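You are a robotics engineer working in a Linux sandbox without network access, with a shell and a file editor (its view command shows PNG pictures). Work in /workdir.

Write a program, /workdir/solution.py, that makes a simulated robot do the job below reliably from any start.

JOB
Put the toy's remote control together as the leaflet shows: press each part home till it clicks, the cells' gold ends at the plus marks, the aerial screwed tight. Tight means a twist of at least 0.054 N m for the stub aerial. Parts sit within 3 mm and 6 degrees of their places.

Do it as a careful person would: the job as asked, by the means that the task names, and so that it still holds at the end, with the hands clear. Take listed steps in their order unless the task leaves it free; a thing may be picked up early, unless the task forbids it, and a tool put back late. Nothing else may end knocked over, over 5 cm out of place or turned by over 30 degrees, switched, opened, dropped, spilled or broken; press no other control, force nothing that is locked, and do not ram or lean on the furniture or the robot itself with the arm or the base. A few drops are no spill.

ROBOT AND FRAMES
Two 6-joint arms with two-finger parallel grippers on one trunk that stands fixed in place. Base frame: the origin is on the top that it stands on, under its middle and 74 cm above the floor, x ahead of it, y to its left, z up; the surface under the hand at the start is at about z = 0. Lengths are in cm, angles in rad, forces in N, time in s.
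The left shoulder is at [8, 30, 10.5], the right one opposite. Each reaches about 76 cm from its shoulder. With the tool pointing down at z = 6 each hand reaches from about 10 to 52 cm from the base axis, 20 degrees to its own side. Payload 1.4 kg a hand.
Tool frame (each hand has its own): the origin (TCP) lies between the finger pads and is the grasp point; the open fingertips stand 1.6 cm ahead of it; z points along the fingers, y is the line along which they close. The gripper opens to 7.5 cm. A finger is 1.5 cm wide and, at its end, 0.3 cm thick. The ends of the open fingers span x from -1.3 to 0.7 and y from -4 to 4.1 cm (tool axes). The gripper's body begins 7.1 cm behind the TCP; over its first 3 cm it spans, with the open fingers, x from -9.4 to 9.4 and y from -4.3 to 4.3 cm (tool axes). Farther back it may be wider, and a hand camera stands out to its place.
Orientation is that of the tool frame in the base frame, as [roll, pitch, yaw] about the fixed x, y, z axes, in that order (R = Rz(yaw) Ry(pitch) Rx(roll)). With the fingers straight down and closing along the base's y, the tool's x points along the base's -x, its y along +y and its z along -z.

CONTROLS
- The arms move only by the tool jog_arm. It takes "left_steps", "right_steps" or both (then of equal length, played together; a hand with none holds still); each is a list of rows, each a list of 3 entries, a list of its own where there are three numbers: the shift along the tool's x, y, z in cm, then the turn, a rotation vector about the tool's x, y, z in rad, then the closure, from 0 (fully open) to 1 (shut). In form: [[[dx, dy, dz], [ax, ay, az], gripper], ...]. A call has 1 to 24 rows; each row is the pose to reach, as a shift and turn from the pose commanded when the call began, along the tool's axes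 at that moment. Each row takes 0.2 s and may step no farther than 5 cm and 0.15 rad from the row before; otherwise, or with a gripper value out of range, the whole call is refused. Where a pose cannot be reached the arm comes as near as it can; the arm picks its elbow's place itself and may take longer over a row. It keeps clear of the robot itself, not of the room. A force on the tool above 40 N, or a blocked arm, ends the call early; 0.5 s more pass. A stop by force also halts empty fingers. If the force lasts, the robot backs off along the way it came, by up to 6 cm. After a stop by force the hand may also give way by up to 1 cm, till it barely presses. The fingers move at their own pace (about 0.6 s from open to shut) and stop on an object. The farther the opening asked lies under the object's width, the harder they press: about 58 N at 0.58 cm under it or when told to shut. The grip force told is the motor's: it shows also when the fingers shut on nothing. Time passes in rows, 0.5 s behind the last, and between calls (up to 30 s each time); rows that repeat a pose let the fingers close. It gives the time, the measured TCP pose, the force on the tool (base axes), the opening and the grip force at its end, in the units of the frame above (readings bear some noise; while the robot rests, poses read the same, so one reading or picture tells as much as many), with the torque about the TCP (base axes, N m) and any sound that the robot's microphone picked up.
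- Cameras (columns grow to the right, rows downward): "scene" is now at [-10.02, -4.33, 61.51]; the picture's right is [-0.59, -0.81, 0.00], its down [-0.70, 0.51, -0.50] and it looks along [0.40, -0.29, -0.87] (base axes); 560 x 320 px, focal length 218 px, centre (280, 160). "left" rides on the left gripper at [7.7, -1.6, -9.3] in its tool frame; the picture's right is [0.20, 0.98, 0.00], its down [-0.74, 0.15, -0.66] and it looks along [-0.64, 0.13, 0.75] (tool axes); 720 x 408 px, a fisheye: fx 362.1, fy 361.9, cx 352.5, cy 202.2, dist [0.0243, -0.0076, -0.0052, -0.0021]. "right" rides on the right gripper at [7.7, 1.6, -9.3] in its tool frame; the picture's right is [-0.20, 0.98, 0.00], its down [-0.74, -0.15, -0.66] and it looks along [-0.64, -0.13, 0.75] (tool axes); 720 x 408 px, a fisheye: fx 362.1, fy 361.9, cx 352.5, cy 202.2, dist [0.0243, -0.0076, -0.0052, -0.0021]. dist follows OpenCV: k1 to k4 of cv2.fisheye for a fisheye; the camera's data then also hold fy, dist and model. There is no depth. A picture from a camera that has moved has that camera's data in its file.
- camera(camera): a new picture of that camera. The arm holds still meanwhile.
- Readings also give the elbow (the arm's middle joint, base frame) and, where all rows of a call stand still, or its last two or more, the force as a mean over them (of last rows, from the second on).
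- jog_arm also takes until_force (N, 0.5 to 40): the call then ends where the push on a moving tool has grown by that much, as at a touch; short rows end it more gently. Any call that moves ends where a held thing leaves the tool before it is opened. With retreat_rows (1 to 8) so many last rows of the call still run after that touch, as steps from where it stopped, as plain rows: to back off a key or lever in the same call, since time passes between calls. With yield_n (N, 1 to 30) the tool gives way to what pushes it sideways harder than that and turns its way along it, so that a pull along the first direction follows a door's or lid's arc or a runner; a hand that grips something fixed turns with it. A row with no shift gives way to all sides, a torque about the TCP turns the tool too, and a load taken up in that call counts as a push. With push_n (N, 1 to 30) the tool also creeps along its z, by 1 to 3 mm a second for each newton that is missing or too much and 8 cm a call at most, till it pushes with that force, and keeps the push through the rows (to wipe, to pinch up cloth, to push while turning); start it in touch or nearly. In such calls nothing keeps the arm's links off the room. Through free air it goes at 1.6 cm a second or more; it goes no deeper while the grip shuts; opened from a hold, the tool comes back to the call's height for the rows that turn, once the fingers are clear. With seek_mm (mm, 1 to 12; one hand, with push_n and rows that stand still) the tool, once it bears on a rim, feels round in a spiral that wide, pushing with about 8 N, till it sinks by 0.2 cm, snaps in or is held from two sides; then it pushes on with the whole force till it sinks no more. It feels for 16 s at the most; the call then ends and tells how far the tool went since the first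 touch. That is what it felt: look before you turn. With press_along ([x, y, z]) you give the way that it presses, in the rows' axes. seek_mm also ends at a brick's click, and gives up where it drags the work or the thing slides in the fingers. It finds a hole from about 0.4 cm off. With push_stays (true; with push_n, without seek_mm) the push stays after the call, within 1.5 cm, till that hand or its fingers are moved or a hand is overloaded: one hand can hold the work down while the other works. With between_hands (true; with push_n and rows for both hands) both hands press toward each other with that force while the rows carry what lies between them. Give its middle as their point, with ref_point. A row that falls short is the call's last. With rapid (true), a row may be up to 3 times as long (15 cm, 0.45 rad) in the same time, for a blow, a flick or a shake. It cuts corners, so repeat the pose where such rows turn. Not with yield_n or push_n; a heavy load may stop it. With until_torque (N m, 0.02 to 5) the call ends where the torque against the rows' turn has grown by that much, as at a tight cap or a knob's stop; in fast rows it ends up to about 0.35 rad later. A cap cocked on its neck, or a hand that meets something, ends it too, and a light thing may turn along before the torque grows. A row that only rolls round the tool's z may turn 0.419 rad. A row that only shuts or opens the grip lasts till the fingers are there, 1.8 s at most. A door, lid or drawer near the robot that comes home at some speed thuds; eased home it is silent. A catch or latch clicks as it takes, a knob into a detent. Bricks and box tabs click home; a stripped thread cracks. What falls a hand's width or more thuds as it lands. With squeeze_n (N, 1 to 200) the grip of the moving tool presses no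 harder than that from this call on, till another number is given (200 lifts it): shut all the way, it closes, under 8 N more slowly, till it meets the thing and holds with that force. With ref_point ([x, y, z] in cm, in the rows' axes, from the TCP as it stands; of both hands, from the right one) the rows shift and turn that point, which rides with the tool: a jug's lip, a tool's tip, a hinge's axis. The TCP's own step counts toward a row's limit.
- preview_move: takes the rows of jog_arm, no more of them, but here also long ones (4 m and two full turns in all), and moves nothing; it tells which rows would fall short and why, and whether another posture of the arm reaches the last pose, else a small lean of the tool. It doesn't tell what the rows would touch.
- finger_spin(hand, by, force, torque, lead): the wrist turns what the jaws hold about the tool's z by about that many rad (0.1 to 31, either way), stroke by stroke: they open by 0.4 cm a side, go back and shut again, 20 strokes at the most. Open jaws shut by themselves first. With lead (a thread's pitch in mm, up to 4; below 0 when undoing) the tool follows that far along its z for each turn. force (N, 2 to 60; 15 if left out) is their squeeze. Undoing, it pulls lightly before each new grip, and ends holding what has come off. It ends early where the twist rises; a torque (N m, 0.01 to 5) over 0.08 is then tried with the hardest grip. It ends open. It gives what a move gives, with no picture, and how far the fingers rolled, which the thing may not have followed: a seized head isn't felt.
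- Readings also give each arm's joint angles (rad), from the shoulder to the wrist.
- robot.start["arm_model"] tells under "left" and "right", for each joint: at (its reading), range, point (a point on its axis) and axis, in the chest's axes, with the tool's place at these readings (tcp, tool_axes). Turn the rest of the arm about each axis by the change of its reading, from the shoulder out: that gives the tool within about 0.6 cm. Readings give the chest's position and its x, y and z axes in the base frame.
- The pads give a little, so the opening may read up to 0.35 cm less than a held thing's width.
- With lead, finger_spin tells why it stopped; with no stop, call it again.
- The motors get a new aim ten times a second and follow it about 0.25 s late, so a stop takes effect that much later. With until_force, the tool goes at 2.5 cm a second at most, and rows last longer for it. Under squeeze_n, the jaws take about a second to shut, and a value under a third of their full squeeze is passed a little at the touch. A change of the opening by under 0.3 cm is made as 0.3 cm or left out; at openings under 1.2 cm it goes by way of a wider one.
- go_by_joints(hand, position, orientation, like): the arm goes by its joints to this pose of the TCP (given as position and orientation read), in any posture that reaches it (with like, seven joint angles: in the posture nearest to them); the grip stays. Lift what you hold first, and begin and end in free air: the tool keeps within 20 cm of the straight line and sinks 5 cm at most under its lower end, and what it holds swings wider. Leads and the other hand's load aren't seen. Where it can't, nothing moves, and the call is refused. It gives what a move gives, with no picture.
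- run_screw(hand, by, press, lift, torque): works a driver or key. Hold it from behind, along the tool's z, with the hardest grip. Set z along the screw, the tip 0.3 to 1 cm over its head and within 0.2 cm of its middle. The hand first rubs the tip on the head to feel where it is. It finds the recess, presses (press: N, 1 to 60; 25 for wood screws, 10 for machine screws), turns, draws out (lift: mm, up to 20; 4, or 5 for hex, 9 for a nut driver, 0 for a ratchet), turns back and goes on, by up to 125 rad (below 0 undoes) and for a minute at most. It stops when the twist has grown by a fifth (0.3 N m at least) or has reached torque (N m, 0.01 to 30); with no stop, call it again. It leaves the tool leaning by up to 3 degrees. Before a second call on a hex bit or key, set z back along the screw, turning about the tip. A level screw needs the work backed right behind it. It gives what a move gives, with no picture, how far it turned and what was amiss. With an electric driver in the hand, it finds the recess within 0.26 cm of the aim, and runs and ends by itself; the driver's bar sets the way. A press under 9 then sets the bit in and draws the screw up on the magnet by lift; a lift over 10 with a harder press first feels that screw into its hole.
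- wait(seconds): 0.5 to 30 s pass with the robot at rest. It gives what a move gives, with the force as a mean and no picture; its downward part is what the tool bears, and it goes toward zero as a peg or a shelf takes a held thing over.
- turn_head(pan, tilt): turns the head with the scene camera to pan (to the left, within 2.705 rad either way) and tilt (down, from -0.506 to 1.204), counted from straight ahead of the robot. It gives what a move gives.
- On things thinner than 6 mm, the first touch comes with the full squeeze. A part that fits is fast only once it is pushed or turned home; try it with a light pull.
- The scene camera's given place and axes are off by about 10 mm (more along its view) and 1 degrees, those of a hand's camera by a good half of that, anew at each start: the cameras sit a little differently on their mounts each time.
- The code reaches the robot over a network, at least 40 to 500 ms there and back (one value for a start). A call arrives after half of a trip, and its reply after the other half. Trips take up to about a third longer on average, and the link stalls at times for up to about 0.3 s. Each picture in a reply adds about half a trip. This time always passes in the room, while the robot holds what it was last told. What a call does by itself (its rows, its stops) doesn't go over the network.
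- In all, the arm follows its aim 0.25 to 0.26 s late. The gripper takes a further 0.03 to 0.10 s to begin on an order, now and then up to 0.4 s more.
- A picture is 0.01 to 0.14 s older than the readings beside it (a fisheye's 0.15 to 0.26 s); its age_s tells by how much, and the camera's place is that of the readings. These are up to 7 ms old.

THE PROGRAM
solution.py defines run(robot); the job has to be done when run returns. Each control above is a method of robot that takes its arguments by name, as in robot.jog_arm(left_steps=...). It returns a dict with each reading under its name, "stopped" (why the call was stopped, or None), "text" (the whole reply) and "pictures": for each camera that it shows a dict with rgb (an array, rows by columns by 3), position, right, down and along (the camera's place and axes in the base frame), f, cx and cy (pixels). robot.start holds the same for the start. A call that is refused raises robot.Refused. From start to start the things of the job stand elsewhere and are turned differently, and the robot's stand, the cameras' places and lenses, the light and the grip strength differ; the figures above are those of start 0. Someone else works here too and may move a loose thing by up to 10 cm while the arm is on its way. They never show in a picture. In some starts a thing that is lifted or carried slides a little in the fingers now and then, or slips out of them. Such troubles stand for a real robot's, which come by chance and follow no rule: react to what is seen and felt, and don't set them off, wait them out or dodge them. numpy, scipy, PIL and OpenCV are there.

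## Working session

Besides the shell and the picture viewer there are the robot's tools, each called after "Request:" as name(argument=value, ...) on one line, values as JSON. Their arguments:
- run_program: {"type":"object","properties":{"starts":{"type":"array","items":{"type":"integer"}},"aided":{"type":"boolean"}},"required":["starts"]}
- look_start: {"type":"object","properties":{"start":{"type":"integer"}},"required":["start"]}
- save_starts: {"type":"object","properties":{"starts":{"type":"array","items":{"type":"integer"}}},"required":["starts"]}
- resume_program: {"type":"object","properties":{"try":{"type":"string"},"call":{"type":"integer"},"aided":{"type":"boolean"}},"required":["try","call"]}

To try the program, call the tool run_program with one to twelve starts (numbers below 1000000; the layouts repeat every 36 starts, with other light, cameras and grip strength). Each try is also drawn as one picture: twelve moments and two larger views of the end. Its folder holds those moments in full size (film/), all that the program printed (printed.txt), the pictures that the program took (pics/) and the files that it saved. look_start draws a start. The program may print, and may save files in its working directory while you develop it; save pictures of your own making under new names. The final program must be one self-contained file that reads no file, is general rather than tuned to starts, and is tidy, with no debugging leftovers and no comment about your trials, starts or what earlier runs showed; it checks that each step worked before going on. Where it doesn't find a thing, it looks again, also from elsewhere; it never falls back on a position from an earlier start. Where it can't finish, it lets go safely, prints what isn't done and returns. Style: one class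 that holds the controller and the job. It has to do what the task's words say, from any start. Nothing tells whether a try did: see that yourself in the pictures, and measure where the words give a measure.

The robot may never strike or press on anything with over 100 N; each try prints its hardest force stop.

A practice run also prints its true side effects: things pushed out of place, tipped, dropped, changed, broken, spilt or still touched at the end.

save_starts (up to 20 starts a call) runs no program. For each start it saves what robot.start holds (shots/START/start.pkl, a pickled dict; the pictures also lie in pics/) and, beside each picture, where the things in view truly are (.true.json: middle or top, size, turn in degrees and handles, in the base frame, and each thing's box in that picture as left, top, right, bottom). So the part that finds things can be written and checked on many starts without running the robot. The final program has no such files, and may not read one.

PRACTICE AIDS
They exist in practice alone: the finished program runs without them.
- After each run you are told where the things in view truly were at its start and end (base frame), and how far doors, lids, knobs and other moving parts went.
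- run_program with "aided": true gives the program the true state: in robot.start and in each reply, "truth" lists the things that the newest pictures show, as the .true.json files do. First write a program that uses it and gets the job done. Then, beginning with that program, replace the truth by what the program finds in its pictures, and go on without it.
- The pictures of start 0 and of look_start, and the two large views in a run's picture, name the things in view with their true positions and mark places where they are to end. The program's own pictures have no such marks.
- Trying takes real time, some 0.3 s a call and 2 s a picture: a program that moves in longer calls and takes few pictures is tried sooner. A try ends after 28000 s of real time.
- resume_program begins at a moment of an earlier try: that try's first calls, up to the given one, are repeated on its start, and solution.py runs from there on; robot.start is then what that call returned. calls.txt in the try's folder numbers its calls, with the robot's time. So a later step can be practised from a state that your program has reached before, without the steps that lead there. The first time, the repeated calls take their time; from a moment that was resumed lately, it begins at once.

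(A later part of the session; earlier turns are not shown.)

```bash
cd /workdir && cat src/h_handle.py
```

```text
    # ------------------------------------------------------------ picking and placing

    def aim(self, arm, point, **view):
        """Points a hand's camera at a spot, with the fingers out of the way; tells whether that could be done."""
        if arm.closure > 0.8 and arm.held is None:
            self.set_opening(arm, 3)
        tool = self.vantage(arm, point, **view)
        try:
            return tool is not None and not self.travel(arm, tool)
        except RuntimeError:
            return False

    def touch(self, arm, force=2.5, rows=6):
        """Creeps straight down till the tool bears with that force."""
        self.case.group = None
        for push in (force, force + 1):
            self.jog(arm, [np.zeros(6)] * rows, True, push_n=push, press_along=(-self.tool(arm)[2, :3]).tolist())
            if self.reading[arm.hand + "_ft_force"][2] > 0.8 * force:
                break

    def bear(self, arm, start, end, turn=0.0):
        """Takes the downward force at the fingertips from start to end, and turns them clockwise about the upright.

        Each joint is aimed as far beyond its place as the force will bend it, so that the push stays straight.
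        """
        self.case.group, tool = None, self.tool(arm)
        tips = pose(carry(tool, (0.05, 0, TIP)))
        shares = np.r_[np.linspace(0, 1, max(5, int(turn / 0.125) + 2)), 1, 1]
        joints = backward(arm, np.array([tips @ flat(0, 0, 0, -turn * share) @ inverse(tips) @ tool for share in shares]))
        joints -= [(start + share * (end - start)) * jacobian(arm, posture, tips[:3, 3])[2] / STIFFNESS
                   for share, posture in zip(shares, joints)]
        poses = forward(arm, joints - arm.bias)
        return self.jog(arm, [offset(poses[0], row) for row in poses[1:]], True)

    def press(self, arm, forces, lowest=-np.inf):
        """Presses harder and harder on what the tool touches, and eases off again.

        It ends at a click, or where the fingertips sink below the lowest height in the case, having slid off.
        """
        load = 0
        for force in forces:
            load = force if self.bear(arm, load, force) else 0
            if self.clicked or not load or self.lowest_tip(arm, self.case.pose) + GIVE * load < lowest:
                break
        if load:
            self.bear(arm, load, 0)

    def lowest_tip(self, arm, frame=np.eye(4)):
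        corners = [(x, side * (self.opening(arm) / 2 + 0.15), TIP) for x in (-0.3, 0.7) for side in (1, -1)]
        return carry(inverse(frame) @ self.tool(arm), corners)[:, 2].min()

    def sight(self, shot, thing):
        """Finds a thing anew, keeping the turn that the plan counts on."""
        before = thing.pose
        if self.locate(shot, thing, anywhere=True) is None:
            raise RuntimeError(f"the {thing.name} is not where it was")
        turn = yaw_of(thing.pose) - yaw_of(before)
        period = thing.kind.period
        self.put(thing, thing.pose @ flat(0, 0, 0, (wrap(turn, period) if period else 0) - turn))

    def pick(self, thing, plan):
        arm, hold = plan.arm, plan.hold
        self.set_opening(arm, plan.opening)
        support = self.support(thing, thing.pose[:2, 3])
        back, feels = not support.raised, hold.feels and support.firm
        self.travel(arm, withdrawn(thing.pose @ plan.approach, thing.kind.lift, back))
        planned = thing.pose
        for height in (2.2, 0.2 if feels else 0.0):
            shot = self.snap(arm)
            self.sight(shot, thing)
            if np.linalg.norm(offset(planned, thing.pose) * (1, 1, 0, 0, 0, 6)) > 2.5:
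                raise RuntimeError(f"the {thing.name} has been moved")
            self.move(arm, withdrawn(thing.pose @ plan.approach, height, back), within=0.15)
        if feels:
            self.touch(arm)
            shot.floor = self.lowest_tip(arm) - hold.ground
            self.trace("floor", shot.floor - thing.pose[2, 3])
            if shot.floor > thing.pose[2, 3] + 1.1:
                raise RuntimeError(f"the fingers met something beside the {thing.name}")
            self.sight(shot, thing)
            self.move(arm, thing.pose @ plan.approach, within=0.15)
        thing.handled = True
        self.grip(arm, GRIP)
        in_tool = inverse(self.tool(arm)) @ thing.pose
        self.trace("hold", offset(inverse(hold.tool), in_tool))
        if abs(arm.span - hold.width + 0.1) > min(0.35, hold.width / 2):
            raise RuntimeError(f"the grip on the {thing.name} failed")
        ideal = inverse(hold.tool)
        slip = np.r_[(in_tool - ideal)[:3, 3], rotvec(in_tool[:3, :3] @ ideal[:3, :3].T)] * (1, 0, 1, 0, 1, 0)
        arm.held, thing.holder, thing.group = thing, arm.hand, None
        thing.in_tool = thing.anchor = pose(ideal[:3, 3] + slip[:3], rotation(slip[3:]) @ ideal[:3, :3])
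        self.clicked = False
        if thing.astray and self.sticks(arm):
            self.leave_stuck(arm)
            raise RuntimeError(f"the {thing.name} sticks in the case")
        thing.astray = False
        self.rise(arm, 4.5, back)

    def sticks(self, arm):
        """Pulls lightly at the part in the fingers; if the case comes along, lowers both again."""
        start = self.tool(arm)
        spot = carry(inverse(self.case.pose) @ start, arm.held.in_tool[:3, 3])
        if arm.held is self.case or self.beyond(self.case, carry(self.case.pose, spot)) > 0 or spot[2] > 4.5:
            return False
        self.move(arm, shifted(start, 1.3 * EZ), within=0.2)
        shot = self.masked(self.snap(arm), self.case)
        along, behind = inverse(start @ arm.mount) @ self.case.pose, inverse(shot.camera) @ self.case.pose
        fits = [self.rate(shot, self.case, T, belief(T, [0.5] * 3 + [0.08] * 3), (10, 6, 4, 2.5, 1.5)) for T in (along, behind)]
        best = max(fits, key=lambda result: result.quality)
        gone = carry(inverse(best.pose) @ along, spot)[2] - spot[2]
        self.trace("pull", (round(gone, 2), [round(result.quality, 2) for result in fits]))
        if best.quality < 0.45 or gone > 0.6:
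            return False
        self.move(arm, start, within=0.4)
        return True

    def leave_stuck(self, arm):
        part = arm.held
        self.let_go(arm, 0.45)
        part.seated, part.stuck = inverse(self.case.pose) @ part.pose, True
        reshape(part, upright(part.name))

    def set_down(self, arm, goal):
        """Sets the part in the fingers on the table."""
        part = arm.held
        tool = goal @ inverse(part.in_tool)
        self.travel(arm, shifted(tool, 4.5 * EZ))
        self.move(arm, shifted(tool, 0.7 * EZ))
        self.touch(arm)
        self.let_go(arm, 1.2)
        self.rise(arm, part.kind.lift)

    def check_held(self, shot, carried):
        """Measures how the part sits in the fingers; one that has been carried may have slid.

        A long part fits well even then, so it is sought more widely for as long as it stands out from the case. A true
        slide shows as a shift in the picture; a fit that differs in depth alone is a false one.
        """
        part = shot.arm.held
        result = self.measure_held(shot)
        long, high = part.kind.high[0] > 2, self.height(shot.arm, np.eye(4)) > 4.5
        if long and high or (long or carried) and result.merit < 1.2:
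            wider = self.measure_held(shot, True)
            sight, slide = unit(result.pose[:3, 3]), (wider.pose - result.pose)[:3, 3]
            shows = abs(sight @ slide) < 1.5 * np.linalg.norm(np.cross(sight, slide)) + 0.2
            if shows and wider.merit > result.merit + 0.15 and wider.quality > 0.55:
                result, part.anchor = wider, shot.arm.mount @ wider.pose
        part.in_tool = shot.arm.mount @ result.pose

    def compare(self, arm, seat, carried=False):
        """How far the part in the fingers is from a pose in the case's frame, by one picture of both."""
        shot = self.snap(arm)
        if self.locate(shot, self.case, anywhere=True) is None:
            raise RuntimeError("the case is not where it was")
        self.check_held(shot, carried)
        miss = offset(self.case.pose @ seat, self.tool(arm) @ arm.held.in_tool)
        self.trace("miss", miss)
        return miss

    def stroke(self, arm, goal, lift=1.6):
        """Lifts the tool and lowers it to the goal. The joints' friction acts alike in every stroke, so it cancels."""
        start = self.tool(arm)
        top = pose((*goal[:2, 3], max(goal[2, 3] + lift, start[2, 3])), goal[:3, :3])
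        raised = pose((*start[:2, 3], top[2, 3]), start[:3, :3])
        poses = np.vstack([[start], glide(start, raised, 2), glide(raised, top, 3), glide(top, goal, 6), [goal]])
        joints = backward(arm, poses)
        if leeway(arm, joints).min() < -0.01:
            raise RuntimeError("a pose is out of reach")
        poses = forward(arm, joints - arm.bias)
        self.jog(arm, [offset(poses[0], row) for row in poses[1:]], True)

    def steer(self, arm, seat, tolerance, tries):
        """Brings the part in the fingers to a pose in the case's frame."""
        for _ in range(tries):
            (self.move if tolerance > 0.3 else self.stroke)(arm, self.case.pose @ seat @ inverse(arm.held.in_tool))
            if self.off_by(arm.held, self.compare(arm, seat, True)) < tolerance:
                return

    def off_by(self, part, miss):
        return np.hypot(miss[0], abs(miss[1]) + part.kind.high[0] * abs(miss[5]))

    def learn_depth(self, arm, excess):
        """The part bore on something that much earlier than expected: it lies farther along the line of sight."""
        part = arm.held
        sight = part.in_tool[:3, 3] - arm.mount[:3, 3]
        part.in_tool = part.anchor = shifted(part.in_tool, sight * excess / -(self.tool(arm)[2, :3] @ sight))

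    def height(self, arm, seat):
        """How far the part in the fingers is above its seat, by the last picture and the readings since."""
        return offset(self.case.pose @ seat, self.tool(arm) @ arm.held.in_tool)[2]

    def approach(self, arm, place, seat):
        """Brings the part in the fingers to just above its place."""
        above = shifted(seat, (0, 1.5 * (place.name == "face cover"), 4.5))
        for _ in range(3):
            self.travel(arm, self.case.pose @ above @ inverse(arm.held.in_tool))
            if np.linalg.norm(self.compare(arm, above, True)[:2]) < 2:
                break
        self.steer(arm, shifted(seat, (place.rim + 1.4) * EZ), 0.5, 3)
        self.steer(arm, shifted(seat, (place.rim + 0.35) * EZ), 0.12, 3)

    def tap(self, arm, seat, shift):
        """Sets the part in the fingers lightly on the case, that far from its seat, and tells where it has landed."""
        self.stroke(arm, self.case.pose @ seat @ pose(shift) @ inverse(arm.held.in_tool))
        self.touch(arm, 3.5)
        return self.compare(arm, seat)

    def insert(self, arm, place, seat):
        """Taps the part on its place till it sinks onto its pins, and presses it.

        The picture tells little of a small part's depth; its landings beside the pins do. A part that lands on the
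        same spot wherever it is aimed is led there by its pins.
        """
        part, small = arm.held, arm.held.kind.high[0] < 2
        spots = lattice(np.eye(3), (0.4, 0.4, 0), (16, 16, 0))
        odds = (1 + (spots ** 2).sum(1) / 0.15 ** 2) ** -2.5
        if place.spot is None:
            beside = 0.45 * part.in_tool[1, :3] * (1, 1, 0) + (place.rim - 0.2) * EZ
            self.learn_depth(arm, np.clip(self.tap(arm, seat, beside)[2] - place.rim, -0.3, 0.6))
        level, taps, doubted = place.rim - 0.2, [], not small
        while len(taps) < 12:
            aim = spots[(np.exp(-((spots[:, None] - spots) ** 2).sum(2) / 0.1 ** 2) @ odds).argmax()]
            miss = self.tap(arm, seat, aim + min(level, place.rim) * EZ)
            level = miss[2]
            taps.append((aim[:2], miss[:2]))
            aims, landings = np.linalg.norm(np.ptp(taps[-4:], axis=0), axis=1)
            if len(taps) > 3 and aims > 0.2 and landings < 0.1:
                self.learn_depth(arm, level - place.entered + 0.15)
                level = place.entered - 0.15
            if not self.clicked and (level < place.entered or np.linalg.norm(miss[:2] - aim[:2]) < 0.1):
                self.press(arm, place.pushes[:1 if len(taps) < 4 or np.linalg.norm(miss[:2]) > 0.15 else 3])
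                if not self.clicked and self.height(arm, seat) < place.entered:
                    self.press(arm, place.pushes[1:])
                    if self.sticks(arm) if part.name == "aerial" else doubted or place.spot is None:
                        return
                    doubted = True
                if not self.clicked and part.name != "aerial":
                    level = self.compare(arm, seat)[2]
            if self.clicked:
                return
            for spot, share in ((miss, 0.75), (aim, 0.3)):
                odds *= 1 - share * np.exp(-(((spots[:, :2] - spot[:2]) ** 2).sum(1) / 0.11 ** 2) ** 2)
            if small:
                excess = np.clip(0.7 * (level - place.rim), -0.1 - 0.25 * (level < place.entered), 0.3)
                self.learn_depth(arm, excess)
                level -= excess
        raise RuntimeError(f"the {part.name} does not go onto its pins")

    def lay_on(self, arm, place, seat):
        """Lays the battery cover over its pins; the face cover beside it keeps the fingers from going deeper."""
        for tries in range(9):
            miss = self.tap(arm, seat, (0, -0.03, place.rim) @ seat[:3, :3])
            if miss[2] < place.rim + 0.15 + 0.03 * tries and self.off_by(arm.held, miss) < 0.08 + 0.02 * tries:
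                return
        raise RuntimeError("the battery cover does not go onto its pins")

    def clear_rim(self, arm):
        """Lifts the fingertips over the case's rim, since they would jam in it if they opened there."""
        lack = RIM + 0.25 - self.lowest_tip(arm, self.case.pose)
        if lack > 0.1:
            self.move(arm, shifted(self.tool(arm), lack * EZ), within=0.1)

    def let_go(self, arm, extra=0.7):
        part = arm.held
        self.put(part, self.tool(arm) @ part.in_tool)
        opening = min(self.opening(arm) + extra, 7.5)
        for _ in range(3):
            if self.set_opening(arm, opening) and self.opening(arm) > opening - 0.3:
                break
        arm.held = part.holder = part.group = None

    # ------------------------------------------------------------ working with shut fingertips

    def hover(self, tools, extra, skip, gap=0.0):
        """Brings the fingertips over the handiest of some tool poses in the case's frame; gives the arm and that pose."""
        costs = np.add([self.awkwardness(arm, self.case.pose @ tools, gap, skip) for arm in self.arms.values()], extra)
        if not np.isfinite(np.min(costs)):
            raise RuntimeError("no hand gets there")
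        hand, way = np.unravel_index(np.argmin(costs), np.shape(costs))
        arm = self.arms[HANDS[hand]]
        self.set_opening(arm, gap)
        self.travel(arm, shifted(self.case.pose @ tools[way], 4.5 * EZ))
        self.sight(self.snap(arm), self.case)
        self.move(arm, shifted(self.case.pose @ tools[way], 2.2 * EZ))
        return arm, tools[way]

    def push_home(self, place, skip):
        """Presses a part that lies on its place."""
        yaws = np.add.outer((0, PI), (0, 0.2, -0.2)).ravel() if place.gap else ROUND
        ways = np.array([(yaw, pitch) for yaw in yaws for pitch in (0, 0.15, -0.15, 0.35, -0.35)])
        tools = np.array([flat(*place.spot) @ poke(*way) for way in ways])
        arm, tool = self.hover(tools, abs(np.sin(ways)) @ (2, 5), skip, place.gap)
        for tries in range(6):
            self.stroke(arm, shifted(self.case.pose @ tool, 0.9 * EZ), 1.2)
            self.sight(self.snap(arm), self.case)
            miss = offset(self.case.pose @ tool, self.tool(arm))
            self.trace("tips", miss)
            if np.linalg.norm(miss[:2]) < 0.12 + 0.02 * tries:
                break
        self.touch(arm)
        self.press(arm, PUSHES, place.spot[2] - 0.3)
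        self.rise(arm, 4.5)

    def shove(self, spot, heading, skip):
        """Sweeps the fingertips level into the remote at a spot of its outline, which pushes in what stands out there."""
        ways = np.array([(yaw, back, side) for yaw in (PI, PI / 2, -PI / 2) for back in (0, 0.2, 0.4, 0.6)
                         for side in (0, 0.25, -0.25, 0.5, -0.5)])
        tools = np.array([flat(*spot, heading) @ pose(-1.6 * EX, -back * EY) @ pose(turn=side * EX) @ poke(yaw, 0)
                          for yaw, back, side in ways])
        ahead = rotation(heading * EZ)[:, 0]
        ends = [self.awkwardness(arm, self.case.pose @ shifted(tools, 1.85 * ahead), 0.0, skip) for arm in self.arms.values()]
        arm, tool = self.hover(tools, ends + abs(ways[:, 1:]).sum(1), skip)
        self.sight(self.snap(arm), self.case)
        self.move(arm, self.case.pose @ tool, within=0.15)
        self.case.group = None
        self.move(arm, self.case.pose @ shifted(tool, 1.85 * ahead), 0.3)
        self.move(arm, self.case.pose @ shifted(tool, 0.5 * ahead), within=0.6)
        self.rise(arm, 4.5)

    def square_up(self, skip):
        """Pushes the battery cover flush with the face cover's ends and against its side, so that it drops onto its pins.

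        A side that no hand gets to is left out.
        """
        for spot, heading in (((7.5, -0.8, 2.05), PI), ((-7.5, -0.8, 2.05), 0), ((0, -3.1, 2.05), PI / 2)):
            try:
                self.shove(spot, heading, skip)
            except RuntimeError as trouble:
                self.trace("left out", trouble)
                self.free_hands()

    # ------------------------------------------------------------ the aerial's thread

    def on_stud(self, yaw):
        """The tool with its fingertips around the aerial's foot; at yaw 0 they flare away from the knob beside it."""
        return self.case.pose @ flat(STUD, BOARD_ROW) @ grasp(0, 3.4, yaw)

    def sweep(self, arm):
        """The first and the last yaw of the longest clockwise stroke that the arm can make on the aerial."""
        yaws = np.arange(1.8, -1.9, -0.2)
        costs = self.awkwardness(arm, np.array([self.on_stud(yaw) for yaw in yaws]), 2.0, self.remote(), 1.5)
        spans = [(a, b) for a in range(len(yaws)) for b in range(a, min(a + 13, len(yaws))) if (costs[a:b + 1] < 1.3).all()]
        a, b = max(spans, key=lambda span: span[1] - span[0] - 0.01 * abs(yaws[span[0]] + yaws[span[1]]), default=(0, 0))
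        return yaws[a], yaws[b]

    def regrip(self, arm):
        """Takes the aerial's foot anew, at the beginning of a stroke."""
        yaw = self.sweep(arm)[0]
        self.set_opening(arm, 2.0)
        self.move(arm, pose((*self.tool(arm)[:2, 3], self.on_stud(yaw)[2, 3] + 1.2), self.tool(arm)[:3, :3]), within=1)
        self.move(arm, shifted(self.on_stud(yaw), 1.2 * EZ), within=0.3)
        self.sight(self.snap(arm), self.case)
        self.move(arm, self.on_stud(yaw), within=0.15)
        self.grip(arm, GRIP)
        if abs(self.opening(arm) - 1.28) > 0.25:
            raise RuntimeError("the fingers missed the aerial")

    def twist(self, arm):
        return np.mean([self.call("wait", seconds=0.5)[arm.hand + "_torque"][2] for _ in range(8)])

    def run_down(self, arm):
        """Turns the aerial down its thread in long strokes till it is near the end, and reads the twist that this takes."""
        thread = self.thread
        while thread.left > 0.1:
            start, case = yaw_of(self.tool(arm)), yaw_of(self.case.pose)
            span = -yaw_of(inverse(self.on_stud(self.sweep(arm)[1])) @ self.tool(arm))
            self.bear(arm, 0, 10)
            self.bear(arm, 10, 10, min(max(span, 0.4), 2.4, thread.left + 0.1))
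            turn = wrap(start - yaw_of(self.tool(arm)))
            thread.left -= turn
            if thread.left < 6 or not thread.twists:
                thread.twists.append(self.twist(arm))
            self.bear(arm, 10, 0)
            self.regrip(arm)
            dragged = wrap(case - yaw_of(self.case.pose))
            thread.left = thread.left + dragged if dragged < 0.5 * turn + 0.1 else 0
        self.trace("free", np.round(thread.twists, 3))

    def screw_tight(self, arm):
        """Turns the aerial in short steps till it is tight, and gives the twist beyond that of the free thread.

        The hand bears down meanwhile, which keeps the case from turning along.
        """
        most, case = 0, yaw_of(self.case.pose)
        for _ in range(12):
            span = -yaw_of(inverse(self.on_stud(self.sweep(arm)[1])) @ self.tool(arm))
            self.bear(arm, 0, 19)
            for _ in range(int(np.clip(span / 0.12, 3, 6))):
                self.bear(arm, 19, 19, 0.12)
                most = max(most, self.twist(arm) - np.median(self.thread.twists))
                self.trace("twist", round(most, 3))
                if most > 1.5 * TIGHT:
                    break
            self.bear(arm, 19, 0)
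            if most > 1.5 * TIGHT:
                break
            self.regrip(arm)
            if wrap(case - yaw_of(self.case.pose)) > 0.3:
                break
        return most
```

```bash
cd /workdir && cat src/i_find.py src/j_job.py
```

```text
    # ------------------------------------------------------------ finding things

    def photograph_room(self):
        shots = []
        for pan in (0, 0.8, -0.8):
            self.call("turn_head", pan=pan, tilt=1.05)
            picture = self.call("camera", camera="scene")["pictures"]["scene"]
            shots.append(develop(picture, table_colour(picture), camera_of(picture)))
            shots[-1].hidden = self.blocked(shots[-1], [])
        return shots

    def calibrate_head(self, shots):
        """Corrects the place of the head's camera by the things that the hands have found."""
        middle = flat(25, 0)
        solids = sum([moved(inverse(middle) @ t.pose, t.kind.solids) for t in self.things if t.pose is not None], [])
        given = inverse(shots[0].camera) @ middle
        _, guess = search(shots[0], solids, [NAVY, ORANGE, PALE], given, lattice(np.eye(3), (4, 4, 0), (8, 8, 0)), count=3000)
        fitted = fit([(shots[0], solids, [])], guess, belief(given, [2, 2, 1.5, 0.02, 0.02, 0.02]), (5, 4, 3, 2, 1.5)).pose
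        for shot in shots:
            shot.camera = shot.camera @ given @ inverse(fitted)

    def map_room(self, shots):
        """Finds the leaflet and the table's edges; there are walls at two of these and a neighbour's table at the third."""
        views = np.array([ground_view(shot) for shot in shots])
        bare = views.sum(0) / np.maximum((views != 0).sum(0), 1)
        table, (depth, width) = table_frame(bare)
        inside = (abs(carry(inverse(table), GROUND)[..., :2]) < (depth, width)).all(-1)
        leaflet = leaflet_frame(bare * inside, yaw_of(table))
        self.room = [(leaflet, (0, -21, -9), (19, 21, 6)), (leaflet, (2.5, -21, -9), (16, 21, 27)),
                     (table, (depth, -200, -9), (200, 200, 99)), (table, (-200, -200, -9), (200, -width, 99)),
                     (table, (-200, width + 5, -9), (200, 200, 28)), (table, (-200, width, -9), (200, 200, -1)),
                     (table, (-200, -200, -9), (-depth, 200, -1))]

    def nearest_arms(self, point):
        return sorted(self.arms.values(), key=lambda arm: np.linalg.norm(arm.points[0, :2] - point[:2]))

    def scan(self, shot, wanted):
        """Takes from a picture the large things that are known already, and the wanted ones that it shows."""
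        view = inverse(shot.camera)
        for thing in self.things:
            if thing.pose is None or thing.holder or thing.seated is not None:
                continue
            middle = carry(view, thing.pose[:3, 3])
            twin = any(t.name == thing.name for t in wanted)
            if (thing.name in LARGE or twin) and np.linalg.norm(middle) < 50 and look_up(shot, project(shot.lens, middle))[2]:
                self.locate(shot, thing, 3.0)
        for thing in wanted:
            if thing.pose is None:
                self.locate(shot, thing, anywhere=True)

    def all_found(self, wanted):
        """Once each of the things seems to be found, takes a closer look at the doubtful ones."""
        if all(thing.pose is not None for thing in wanted):
            for thing in wanted:
                if thing.trust < SURE and not any(arm.caution for arm in self.arms.values()):
                    self.inspect(thing)
        return all(thing.pose is not None for thing in wanted)

    def search_table(self, wanted, rounds=3):
        """Looks over the table with the hands' cameras, bit by bit; tells whether the wanted things were found."""
        reach = np.min([np.linalg.norm(GROUND - arm.points[0] * (1, 1, 0), axis=2) for arm in self.arms.values()], 0)
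        worth = (self.may_lie(GROUND) & (reach > 7) & (reach < 56)) * np.exp(-(((GROUND - (25, -5, 0)) / (30, 55, 1)) ** 2).sum(2))
        for distance, heading in ((33, 0.0), (27, 0.9), (23, -0.9))[:rounds]:
            unseen = worth * self.random.uniform(0.8, 1.2, worth.shape)
            heading += self.random.uniform(-0.5, 0.5) * min(len(self.shunned), 2)
            for _ in range(32):
                if self.all_found(wanted):
                    return True
                density = cv2.GaussianBlur(unseen, (0, 0), 5) * (unseen > 0)
                if density.max() < 0.04:
                    break
                point = GROUND.reshape(-1, 3)[density.argmax()]
                unseen[np.linalg.norm(GROUND - point, axis=2) < 5] = 0
                arm = self.nearest_arms(point)[0]
                if self.aim(arm, point, distance=distance, heading=heading):
                    shot = self.snap(arm)
                    self.scan(shot, wanted)
                    shot.hidden |= self.blocked(shot, self.room[:2])
                    clear = (ground_view(shot) != 0) & (np.linalg.norm(GROUND - shot.camera[:3, 3], axis=2) < distance + 11)
                    unseen[cv2.erode(clear.astype(np.uint8), np.ones((5, 5), np.uint8)) > 0] = 0
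        return self.all_found(wanted)

    def tumble(self, thing):
        """Allows that a part lies in another way than it did."""
        if thing.place is not None:
            thing.seated, thing.tumbled, thing.trust = None, True, 0.0

    def inspect(self, thing):
        """Looks at a thing from close by, if need be from several sides; unless it shows there, its pose is forgotten.

        Where no camera gets near, a good earlier sighting will do for the first try.
        """
        near, far = self.nearest_arms(thing.pose[:2, 3])
        sightings, believed = 0, thing.trust > SURE and not self.shunned
        for arm, view in ((near, {}), (near, dict(distance=28, heading=1.0)), (far, dict(distance=26)),
                          (near, dict(distance=28, heading=-1.0)), (near, dict(distance=22, heading=0.5))):
            if not self.aim(arm, carry(thing.pose, (0, 0, 0.5)), **view):
                continue
            believed = False
            if self.locate(self.snap(arm), thing, 3.0, 0.3, anywhere=True):
                sightings += 1
                if thing.trust > SURE or sightings == 3:
                    thing.tumbled = False
                    return True
            elif not sightings:
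                self.tumble(thing)
        if not believed:
            thing.pose = thing.group = None
        return believed

    def find(self, thing):
        """Looks at a thing where it was last seen; if it isn't there, searches the whole table."""
        for _ in range(2):
            if (thing.pose is not None or self.search_table([thing])) and self.inspect(thing):
                return
        raise RuntimeError(f"the {thing.name} is lost")

    def tune(self, arm):
        """Looks at a large thing from several postures, which tells how far the joints' readings are off."""
        sightings = 0
        for thing in sorted(self.things[:len(LARGE)], key=lambda t: abs(np.linalg.norm(t.pose[:2, 3] - arm.points[0, :2]) - 28)
                            + 8 * (t is self.rest)):
            for heading, lean, distance in ((0, (0, 0.1), 27), (1.3, (0.3, 0.3), 27), (-1.3, (-0.3, -0.1), 27),
                                            (0, (0, 0.5), 30), (0.4, (0, -0.1), 25)):
                if self.aim(arm, carry(thing.pose, (0, 0, 0.5)), distance=distance, heading=heading, lean=lean):
                    sightings += self.locate(self.snap(arm), thing, 3.0, 0.3, anywhere=True) is not None
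            if sightings >= 4:
                arm.caution = 0.0
                return
        raise RuntimeError(f"the {arm.hand} hand's camera shows too little")

    def survey(self):
        """Maps the room and finds the large things, by which the cameras and the arms are calibrated."""
        shots = self.photograph_room()
        self.map_room(shots)
        for arm in self.arms.values():
            self.rise(arm, 16 - self.tool(arm)[2, 3])
        if not self.search_table(self.things[:len(LARGE)]):
            raise RuntimeError("the case, the covers and the parts rest are not all found")
        for arm in self.arms.values():
            if arm.caution:
                self.tune(arm)
        self.calibrate_head(shots)
        self.map_room(shots)

    def take_stock(self):
        """Finds the small parts, so as to keep clear of them. One that stays hidden is looked for when its turn comes."""
        self.search_table(self.things, 2)
        for thing in self.things:
            if thing.pose is None and thing.name == "aerial":
                self.find(thing)
            elif thing.pose is not None and thing.trust < SURE:
                self.inspect(thing)

    # ------------------------------------------------------------ the job

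    def station_costs(self, poses):
        """How awkward the work would be with the case at each of the poses."""
        spots = [(x, y, 2.0, yaw) for x, y in ((4.1, BOARD_ROW), (-4.1, BOARD_ROW), (2.8, CELL_ROW), (-2.8, CELL_ROW))
                 for yaw in (0, PI)]
        spots += [(STUD, BOARD_ROW, 3.4, yaw) for yaw in np.arange(-1.8, 1.9, 0.45)]
        tools = (poses[:, None] @ np.array([flat(x, y) @ grasp(0, z, yaw) for x, y, z, yaw in spots])).reshape(-1, 4, 4)
        costs = np.array([self.awkwardness(arm, tools, 2.5, self.remote()).reshape(len(poses), -1) for arm in self.arms.values()])
        parts = np.minimum(costs[..., 0:8:2], costs[..., 1:8:2])
        turning = (costs[..., 8:] < 1.3).sum(2).max(0)
        return (np.minimum(parts.min(0), 6).sum(1) + 0.3 * np.minimum(parts.max(0), 3).sum(1)
                + 0.6 * np.maximum(6 - turning, 0) ** 1.5)

    def settle_case(self, patience):
        """Moves the case to where both hands can work on it, unless it lies about as well where it is."""
        self.find(self.case)
        spots = []
        for poses in self.free_spots(self.case):
            if len(spots) < 9 and all(np.linalg.norm(poses[0][:2, 3] - other[0][:2, 3]) > 3.5 for other in spots):
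                spots.append(poses)
        poses = np.vstack([self.case.pose[None]] + spots)
        costs = self.station_costs(poses)
        self.trace("station", (costs[0], costs.min(), poses[costs.argmin()][:2, 3], yaw_of(poses[costs.argmin()])))
        if costs[0] > costs.min() + patience:
            better = costs < costs.min() + patience / 2
            plan = self.fetch(self.case, poses[better], self.remote(), extra=2 * costs[better])
            self.set_down(plan.arm, poses[better][plan.goal])
            self.find(self.case)

    def seats(self, place):
        """The poses in which a part may sit on a place; a cell's gold end belongs at the plus mark."""
        if place.name != "cell":
            return [place.pose @ flat(0, 0, 0, yaw) for yaw in np.arange(0, 2 * PI - 0.01, KINDS[place.name].period or PI / 6)]
        plus = self.plus[int(place.pose[0, 3] < 0)]
        if abs(plus) < 0.3:
            raise RuntimeError("the plus mark can't be made out")
        return [place.pose @ flat(0, 0, 0, PI * (plus < 0))]

    def demands(self, place):
        """The goals for a part that is to go on a place, what lies in the fingers' way there, and how tool poses suit."""
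        sweeps = {hand: self.sweep(arm) for hand, arm in self.arms.items() if place.name == "aerial"}

        def suits(arm, tools):
            yaws = np.arctan2(*-(inverse(self.case.pose) @ tools)[:, 1::-1, 0].T)
            if sweeps:
                first, last = sweeps[arm.hand]
                return abs(yaws - first) + 3 * (2.4 - first + last)
            blind = (place.name == "face cover") & ((inverse(self.case.pose) @ tools @ arm.mount)[:, 1, 3] > BOARD_ROW)
            return np.where(place.free | (abs(np.sin(yaws)) < 0.3), 6.0 * blind, np.inf)

        tilt = pose(place.pose[:3, 3], place.tilt * EX) @ pose(-place.pose[:3, 3])
        return Rec(tilt=tilt, goals=self.case.pose @ tilt @ self.seats(place), suits=suits,
                   skip=[t for t in self.remote() if t.name != "aerial"])

    def stand_up(self, part, demands):
        """Tips a part that lies on its side over the edge of its foot till it falls upright."""
        standing = new_thing(upright(part.name))
        onward = self.place_costs(standing, demands.goals, demands.skip, demands.suits).min(0)
        onward += [hold.cost for hold in GRASPS[standing.name]]
        spots = []
        for poses in self.free_spots(part, part.pose[:2, 3])[:1] + self.free_spots(part):
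            if len(spots) < 5 and all(np.linalg.norm(poses[0][:2, 3] - other[0][:2, 3]) > 5 for other in spots):
                spots.append(poses)
        poses, ways = np.vstack(spots), len(part.kind.tipped)
        further = (self.place_costs(standing, poses, [part]) + onward).min((1, 2))
        goals = (poses[:, None] @ part.kind.tipped).reshape(-1, 4, 4)
        plan = self.fetch(part, goals, extra=np.repeat(np.minimum(further, 5), ways))
        self.set_down(plan.arm, goals[plan.goal])
        reshape(part, standing.name)
        part.pose = poses[plan.goal // ways]
        self.find(part)
        if part.name != standing.name:
            raise RuntimeError(f"the {standing.name} has fallen over again")

    def bring(self, part, place):
        """Takes a part to its place and puts it on its pins."""
        self.find(part)
        demands = self.demands(place)
        if part.name != place.name:
            self.stand_up(part, demands)
        plan = self.fetch(part, demands.goals, demands.skip, demands.suits)
        arm, seat = plan.arm, self.seats(place)[plan.goal]
        part.in_tool = part.anchor = part.in_tool @ inverse(demands.tilt @ seat) @ seat
        self.approach(arm, place, seat)
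        (self.lay_on if place.entered is None else self.insert)(arm, place, seat)
        if part.name == "aerial":
            arm.held = part.holder = None
            part.seated = seat
            return
        if part.name == "cell":
            self.clear_rim(arm)
        self.let_go(arm, 0.45 if place.pose[1, 3] < 0 else 0.7)
        part.fast = self.clicked
        part.seated = seat if part.fast or place.spot is None else shifted(seat, 0.4 * EZ)
        self.rise(arm, 4.5)
        self.sight(self.snap(arm), self.case)

    def sits(self, part, seat):
        """Tells whether a picture shows the part in its seat."""
        shot = self.snap(self.busy)
        self.sight(shot, self.case)
        T = inverse(shot.camera) @ self.case.pose @ seat
        found = self.rate(shot, part, T, belief(T, (0.1, 0.1, 0.05, 0.02, 0.02, 0.02)), (10, 6, 4, 2.5, 1.5), self.remote_in(shot))
        self.trace("seat", (part.name, round(found.quality, 2), round(found.score, 2), offset(T, found.pose)))
        return found.merit > 0.9 and np.linalg.norm(offset(T, found.pose)[:2]) < 0.25

    def fasten(self, part, place):
        """Makes a part that lies on its place sit home; if it won't, it is taken for loose again."""
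        seat = max(self.seats(place), key=lambda seat: np.sum(seat[:3, :3] * part.seated[:3, :3]))
        skip = [t for t in self.remote() if t is part or t.name not in ("aerial", "knob", "switch")]
        if place.spot is not None and not self.clicked:
            if place.entered is None and part.pushes % 3:
                self.square_up(skip)
            self.push_home(place, skip)
        part.fast = self.clicked or part.stuck or place.spot is None and self.sits(part, seat)
        if part.fast:
            part.seated = seat
            return
        part.pushes += 1
        if part.pushes % (3 if place.entered is None else 2) == 0:
            self.tumble(part)
        raise RuntimeError(f"the {part.name} does not sit home")

    def tighten(self, part, place):
        """Screws down the aerial, which sits on its stud."""
        if self.thread is None:
            self.thread = Rec(left=THREAD - 0.6, twists=[])
            part.seated, part.fast = shifted(place.pose, -0.2 * EZ), True
            self.put(self.case, self.case.pose)
        arm = self.busy
        if arm.closure < 1:
            arm = max(self.arms.values(), key=lambda a: np.subtract(*self.sweep(a)))
            over = [within_reach(arm, shifted(self.on_stud(self.sweep(arm)[0]), height * EZ)) for height in (8.5, 4)]
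            self.set_opening(arm, 3.2)
            self.travel(arm, over[0])
            self.sight(self.snap(arm), self.case)
            self.move(arm, over[1])
            self.regrip(arm)
        self.run_down(arm)
        part.seated[2, 3] = 2.63
        twist = self.screw_tight(arm)
        self.set_opening(arm, 2.0)
        self.rise(arm, 2)
        self.set_opening(arm, 3.2)
        self.rise(arm, 7)
        if twist < 1.2 * TIGHT:
            raise RuntimeError("the aerial is not tight")

    def fit_part(self, place):
        part = next((t for t in self.things if t.place is place), None)
        if part is None:
            spare = [t for t in self.things if t.place is None and upright(t.name) == place.name]
            part = min(spare, key=lambda t: np.inf if t.pose is None else self.beyond(self.case, t.pose[:2, 3]))
            part.place = place
        if part.seated is None:
            if self.shunned:
                self.tumble(part)
            if len(self.shunned) in (4, 8) and part.pose is not None and self.beyond(self.case, part.pose[:2, 3]) > 2:
                self.settle_case(0.5)
            self.bring(part, place)
        if part.name == "aerial":
            self.tighten(part, place)
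        elif not part.fast:
            self.fasten(part, place)

    def free_hands(self):
        """Puts down what a hand still holds, and lifts the hands."""
        for arm in self.arms.values():
            part = arm.held
            if part is not None and self.empty(arm):
                self.let_go(arm, 2.5)
                self.put(part, flat(*part.pose[:2, 3], part.kind.stand, yaw_of(part.pose)))
                part.trust = 0.0
            elif part is not None and self.sticks(arm):
                self.leave_stuck(arm)
            elif part is not None:
                self.rise(arm, 3)
                self.put_aside(arm)
            elif 0.2 < self.opening(arm) and arm.closure == 1:
                self.set_opening(arm, self.opening(arm) + 0.7)
            if self.tool(arm)[2, 3] < 12:
                self.rise(arm, 13 - self.tool(arm)[2, 3])

    def put_aside(self, arm):
        part = arm.held
        for poses in self.free_spots(part, self.tool(arm)[:2, 3])[::3]:
            costs = self.awkwardness(arm, poses @ inverse(part.in_tool), self.opening(arm) + 1.2, [part])
            if costs.min() < 2:
                return self.set_down(arm, poses[costs.argmin()])
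        raise RuntimeError(f"there is no room for the {part.name}")

    def attempt(self, step, *arguments):
        """Does a step; where it goes wrong, frees the hands, looks for the case again and begins anew."""
        self.shunned = []
        for failures in range(12):
            try:
                if failures:
                    self.free_hands()
                    if self.case.trust:
                        self.find(self.case)
                return step(*arguments)
            except TROUBLES as trouble:
                self.trace("TROUBLE", trouble)
                self.shunned.append((self.busy.hand, self.tool(self.busy)))
                last = trouble
        raise last

    def work(self):
        done = 0
        try:
            for arm in self.arms.values():
                self.attempt(self.calibrate_camera, arm)
            self.attempt(self.survey)
            self.attempt(self.take_stock)
            self.attempt(self.settle_case, 1.5)
            for place in PLACES:
                self.attempt(self.fit_part, place)
                done += 1
        except TROUBLES as trouble:
            print(f"Stopped because {trouble}. Not done: " + ", ".join(place.name for place in PLACES[done:]))
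        try:
            self.free_hands()
        except TROUBLES as trouble:
            print(f"The hands are not clear because {trouble}.")


def run(robot):
    Assembler(robot).work()
```

```bash
cd /workdir && cat dev/devcls.py dev/ed.py dev/ov.sh dev/none.py; cat src/*.py | awk 'length>120' | wc -l; cat src/*.py | awk 'length>130' | wc -l; python -c "import black" 2>&1; python -c "import pyflakes" 2>&1; grep -n "trace" src/*.py | cut -c1-110
```

```text
import pickle, time, traceback, os
np.set_printoptions(suppress=True, linewidth=200, precision=2)
TN = {'remote control case': 'case', 'parts rest': 'rest', 'circuit board': 'board', 'lever switch': 'lying switch', 'horn button': 'button', 'radio module': 'module',
      'face cover': 'face cover', 'lever knob': 'knob', 'stub aerial': 'aerial', 'battery cell': 'cell', 'battery cover': 'battery cover'}
LOG = open('log.txt', 'w')
def log(*a):
    print(*a, file=LOG); LOG.flush()
def fmt(T): return np.r_[T[:3, 3], np.degrees(Rotation.from_matrix(T[:3, :3]).as_euler('xyz'))].round(2).tolist()
def tw(o): return f'{o[:3].round(2).tolist()} {np.degrees(o[3:]).round(1).tolist()}'
def freeze(d):
    idx = lambda x, L: None if x is None else [t is x for t in L].index(True)
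    ts = [Rec(**dict(vars(t), kind=None, place=idx(t.place, PLACES))) for t in d.things]
    arms = {h: Rec(**dict(vars(a), held=idx(a.held, d.things))) for h, a in d.arms.items()}
    st = {k: v for k, v in vars(d).items() if k not in ('robot', 'things', 'case', 'rest', 'face', 'arms', 'picture', 'reading', 'shots', 'dropped')}
    st.update(things=ts, arms=arms, busy=d.busy.hand, reading={k: v for k, v in d.reading.items() if k not in ('pictures', 'arm_model')})
    return st
def thaw(d, st):
    vars(d).update(st)
    for t in d.things: t.kind = KINDS[t.name]; t.place = None if t.place is None else PLACES[t.place]
    for a in d.arms.values(): a.held = None if a.held is None else d.things[a.held]
    d.case, d.rest, d.face = d.things[:3]; d.busy = d.arms[vars(d).get('busy', 'right')]; vars(d).setdefault('shunned', []); vars(d).setdefault('thread', None)
    for t in d.things:
        for k, v in dict(handled=t.place is not None, stuck=False, tumbled=False, astray=False, pushes=0).items(): vars(t).setdefault(k, v)
    for a in d.arms.values(): vars(a).setdefault('span', d.opening(a) if a.held else 0); vars(a).setdefault('trail', [])
    for a in d.arms.values():
        if 'shift' not in vars(a):
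            a.shift = np.zeros(3); e = np.diag(np.r_[OFFSETS, .15, .15, .2]); e[6:, :6] = -jacobian(a, a.home, a.tool[:3, 3])[:3] * OFFSETS; a.prior = e @ e.T; a.spread = np.diag(np.r_[np.zeros(6), [.01] * 3]) + np.pad(a.spread, (0, 3)); d.old = True
    if 'fences' not in vars(d):
        d.fences = [(flat(*arm.points[0, :2]), (-3.3, -10, 0), (3.3, 10, 6.4)) for arm in d.arms.values()] + [(T, np.add(low, 0.8), np.subtract(high, 0.8)) for T, low, high in d.stand[:2]]
    return d
class Enough(Exception): pass
class Dev(Assembler):
    limit = 1900; calls = 0; dropped = None; truth = []; pressing = False; pressed = -9; step = 0; skipping = 0; stop_after = 99
    def call(self, control, **a):
        if self.calls > self.limit: raise Enough()
        try: r = super().call(control, **a)
        finally: self.calls += 1
        if control == 'camera':
            self.picture = r['pictures'][a['camera']]; self.truth = r.get('truth', [])
            if self.dropped is not None and self.dropped.pose is not None:
                c = [t for t in self.truth if TN.get(t['name'], '#').endswith(upright(self.dropped.name)) and np.linalg.norm(self.dropped.pose[:2, 3] - t['centre'][:2]) < 12]
                if c: log('   LANDED', [(t['centre'], t['foot_top_z'], t['yaw'], t['tilt']) for t in c]); self.dropped = None
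        else:
            extra = [l for l in r['text'].split('\n') if not l.startswith(('t:', 'stops so far', 'left_', 'right_', 'chest', 'head', 'left joints', 'right joints'))]
            if extra or r['stopped']: log('   !!', f'c{self.calls}', r['stopped'], extra)
        return r
    def grip(self, arm, force):
        super().grip(arm, force); r = self.reading; self.gripped = r['t']; log('   grip', f'c{self.calls}', self.opening(arm), r[arm.hand + '_gripper_force'], r[arm.hand + '_ft_force']); return r
    def snap(self, arm):
        shot = super().snap(arm); shot.n = self.calls
        pickle.dump(dict(picture=dict(self.picture, rgb=None), hand=arm.hand,  state=freeze(self)), open(f'snap{self.calls:03d}.pkl', 'wb'))
        return shot
    def terr(self, thing):
        c = [t for t in self.truth if TN.get(t['name'], '#').endswith(upright(thing.name))]
        if not c: return ''
        mid = carry(thing.pose, (thing.kind.high + thing.kind.low) / 2)
        t = min(c, key=lambda t: np.linalg.norm(mid[:2] - t['centre'][:2])); e = mid[:2] - t['centre'][:2]
        return f'e{np.linalg.norm(e):.1f}' + (' WRONG' if np.linalg.norm(e) > 3 and thing.name not in LARGE or np.linalg.norm(e) > 5 else '')
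    def locate(self, shot, thing, *a, **k):
        t0 = time.process_time(); r = super().locate(shot, thing, *a, **k)
        if r is not None or thing.pose is not None:
            log(f' loc {shot.n} {shot.arm.hand[0]} {thing.name}', None if r is None else f'q{r.quality:.2f} s{r.score:.2f} n{r.count} {fmt(thing.pose)} {self.terr(thing)}', f'{time.process_time() - t0:.1f}s')
        if r is not None: pickle.dump((thing.name, [t.name for t in self.things if t.fast] if thing is self.case else None, r.pose), open(f'fit{shot.n:03d}.pkl', 'ab'))
        return r
    def measure_held(self, shot, *a, **k):
        r = super().measure_held(shot, *a, **k); p = shot.arm.held
        log(f' held {shot.n} {p.name} {a} q{r.quality:.2f} s{r.score:.2f} n{r.count} d', tw(np.kron(np.eye(2), p.in_tool[:3, :3]) @ offset(p.in_tool, shot.arm.mount @ r.pose)), 'open', self.opening(shot.arm))
        pickle.dump((p.name, None, r.pose), open(f'fit{shot.n:03d}.pkl', 'ab'))
        return r
    def sticks(self, arm):
        r = super().sticks(arm); log('   sticks', r, self.truth_rel(arm.held.name)); return r
    def sits(self, part, seat):
        r = super().sits(part, seat); log('   sits', r, self.truth_rel(part.name)); return r
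    def truth_rel(self, name):
        c = [t for t in self.truth if t['name'] == 'remote control case']
        if not c: return None
        C = inverse(flat(*c[0]['centre'][:2], 0, np.radians(c[0]['yaw'])))
        out = [(carry(C, t['centre']).round(2).tolist(), t['foot_top_z'], round(float(wrap(t['yaw'] - c[0]['yaw'], 360))), t['tilt']) for t in self.truth if TN.get(t['name'], '').endswith(upright(name))]
        return [o for o in out if np.linalg.norm(o[0][:2]) < 8]
    def get(self, name, k=0): return [t for t in self.things if t.name == name][k]
    def trace(self, what, value):
        log('  ', what, f'c{self.calls}', tw(value) if isinstance(value, np.ndarray) and value.shape == (6,) else str(value).replace('np.float64', '').replace('array', ''))
        if what == 'TROUBLE' and 'slipped' in str(value):
            arm = [a for a in self.arms.values() if a.held][0]; self.dropped = arm.held; log('   SLIP', arm.held.name, fmt(self.tool(arm) @ arm.held.in_tool), 'since grip', round(self.reading['t'] - self.gripped, 1))
        if what == 'TROUBLE' and len(self.shunned) >= 7: raise Enough()
        if what == 'TROUBLE':
            log('      at', ' < '.join(f'{f.name}:{f.lineno}' for f in traceback.extract_tb(value.__traceback__)[::-1] if f.name not in ('attempt',)))
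    def tune(self, arm):
        super().tune(arm); log('   bias', f'c{self.calls}', np.degrees(arm.bias).round(1), arm.shift.round(1), np.degrees(np.sqrt(np.diag(arm.spread)[:6])).round(2))
    def state(self, arm, tag):
        r = self.reading; h = arm.hand
        rel = inverse(self.case.pose) @ self.tool(arm) @ arm.held.in_tool if arm.held else inverse(self.case.pose) @ self.tool(arm) @ pose((0, 0, TIP))
        log('  ', tag, f'c{self.calls}', *np.round(fmt(rel), 2), 'F', *r[h + '_ft_force'], 'o', r[h + '_opening'])
    def compare(self, arm, seat, *a):
        m = super().compare(arm, seat, *a)
        if self.pressed == self.calls - 1: self.state(arm, 'TAP'); log('      truth', self.truth_rel(arm.held.name))
        return m
    def shove(self, *a):
        super().shove(*a); self.call('camera', camera=self.busy.hand); log('   shoved', f'c{self.calls}', self.busy.hand, self.truth_rel('battery cover'))
    def regrip(self, arm):
        super().regrip(arm); log('   regrip', self.truth_rel('aerial'), fmt(self.case.pose))
    def checkpoint(self):
        pickle.dump(freeze(self), open(f'state{self.calls}.pkl', 'wb'))
    def touch(self, arm, *a, **k):
        r = super().touch(arm, *a, **k); self.pressed = self.calls; self.state(arm, f'touch'); return r
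    def press(self, arm, *a, **k):
        self.pressing = True
        try: return super().press(arm, *a, **k)
        finally: self.pressing = False; self.pressed = self.calls
    def jog(self, arm, *a, **k):
        r = super().jog(arm, *a, **k)
        if self.pressing: self.state(arm, 'press')
        return r
    def attempt(self, step, *a):
        if self.skipping: self.skipping -= 1; return
        if self.step > self.stop_after: return
        self.checkpoint(); c, t0 = self.calls, time.process_time(); name = a[0].name if a and hasattr(a[0], 'name') else step.__name__
        log('STEP', self.step, name, 'CHECKPOINT', self.calls)
        super().attempt(step, *a); self.step += 1
        log('DONE', name, f'calls {self.calls - c} cpu {time.process_time() - t0:.0f} t {self.reading["t"]:.0f}', self.truth_rel(name) if a and hasattr(a[0], 'name') else '')
STATE = None
def make(robot):
    if STATE is None: return Dev(robot)
    import base64, zlib
    key = lambda s: sum(np.abs(np.subtract(s['reading'][h + '_position'], robot.start[h + '_position'])).sum() for h in HANDS) if 'left_position' in robot.start else abs(s['reading']['t'] - robot.start.get('t', 0))
    d = thaw(Dev.__new__(Dev), min([pickle.loads(zlib.decompress(base64.b64decode(s))) for s in STATE], key=key)); d.robot = robot; d.skipping = d.step
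    return d
def run(robot, stop_after=99):
    d = make(robot); d.stop_after = stop_after
    try: d.work()
    except Enough: log('ENOUGH'); print('ENOUGH')
    except Exception: log(traceback.format_exc()); print('CRASH')
    log('END', d.calls)
def sub(f,a,b):
    import glob
    f=glob.glob(f'/workdir/src/{f}_*.py')[0] if len(f)==1 else '/workdir/'+f
    s=open(f).read(); assert s.count(a)==1,(f,s.count(a),a); open(f,'w').write(s.replace(a,b))
#!/bin/bash
# overview of a batch
for d in /workdir/runs/$(printf %03d $1)_start${2:-*}; do echo "== ${d##*_start}: $(grep -c . $d/printed.txt)"; awk '/^STEP/{step=$2":"$3} /TROUBLE/{c=$2; $1="";$2=""; k=step $0; if(k!=last){if(last!="")print "  ",first,last,"x" n; n=0; first=c}; last=k; n++} /SLIP|LANDED|Error/{print substr($0,1,150)} END{if(last!="")print "  ",first,last,"x" n}' $d/log.txt; done

47
3
Traceback (most recent call last):
  File "<string>", line 1, in <module>
    import black
ModuleNotFoundError: No module named 'black'
Traceback (most recent call last):
  File "<string>", line 1, in <module>
    import pyflakes
ModuleNotFoundError: No module named 'pyflakes'
src/g_plan.py:121:            self.trace("plan", (thing.name, plan.arm.hand, plan.cost, places.min(), None if 
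src/h_handle.py:78:            self.trace("floor", shot.floor - thing.pose[2, 3])
src/h_handle.py:86:        self.trace("hold", offset(inverse(hold.tool), in_tool))
src/h_handle.py:112:        self.trace("pull", (round(gone, 2), [round(result.quality, 2) for result in fits])
src/h_handle.py:158:        self.trace("miss", miss)
src/h_handle.py:298:            self.trace("tips", miss)
src/h_handle.py:330:                self.trace("left out", trouble)
src/h_handle.py:378:        self.trace("free", np.round(thread.twists, 3))
src/h_handle.py:392:                self.trace("twist", round(most, 3))
src/j_job.py:25:        self.trace("station", (costs[0], costs.min(), poses[costs.argmin()][:2, 3], yaw_of(pos
src/j_job.py:106:        self.trace("seat", (part.name, round(found.quality, 2), round(found.score, 2), offset
src/j_job.py:205:                self.trace("TROUBLE", trouble)
```

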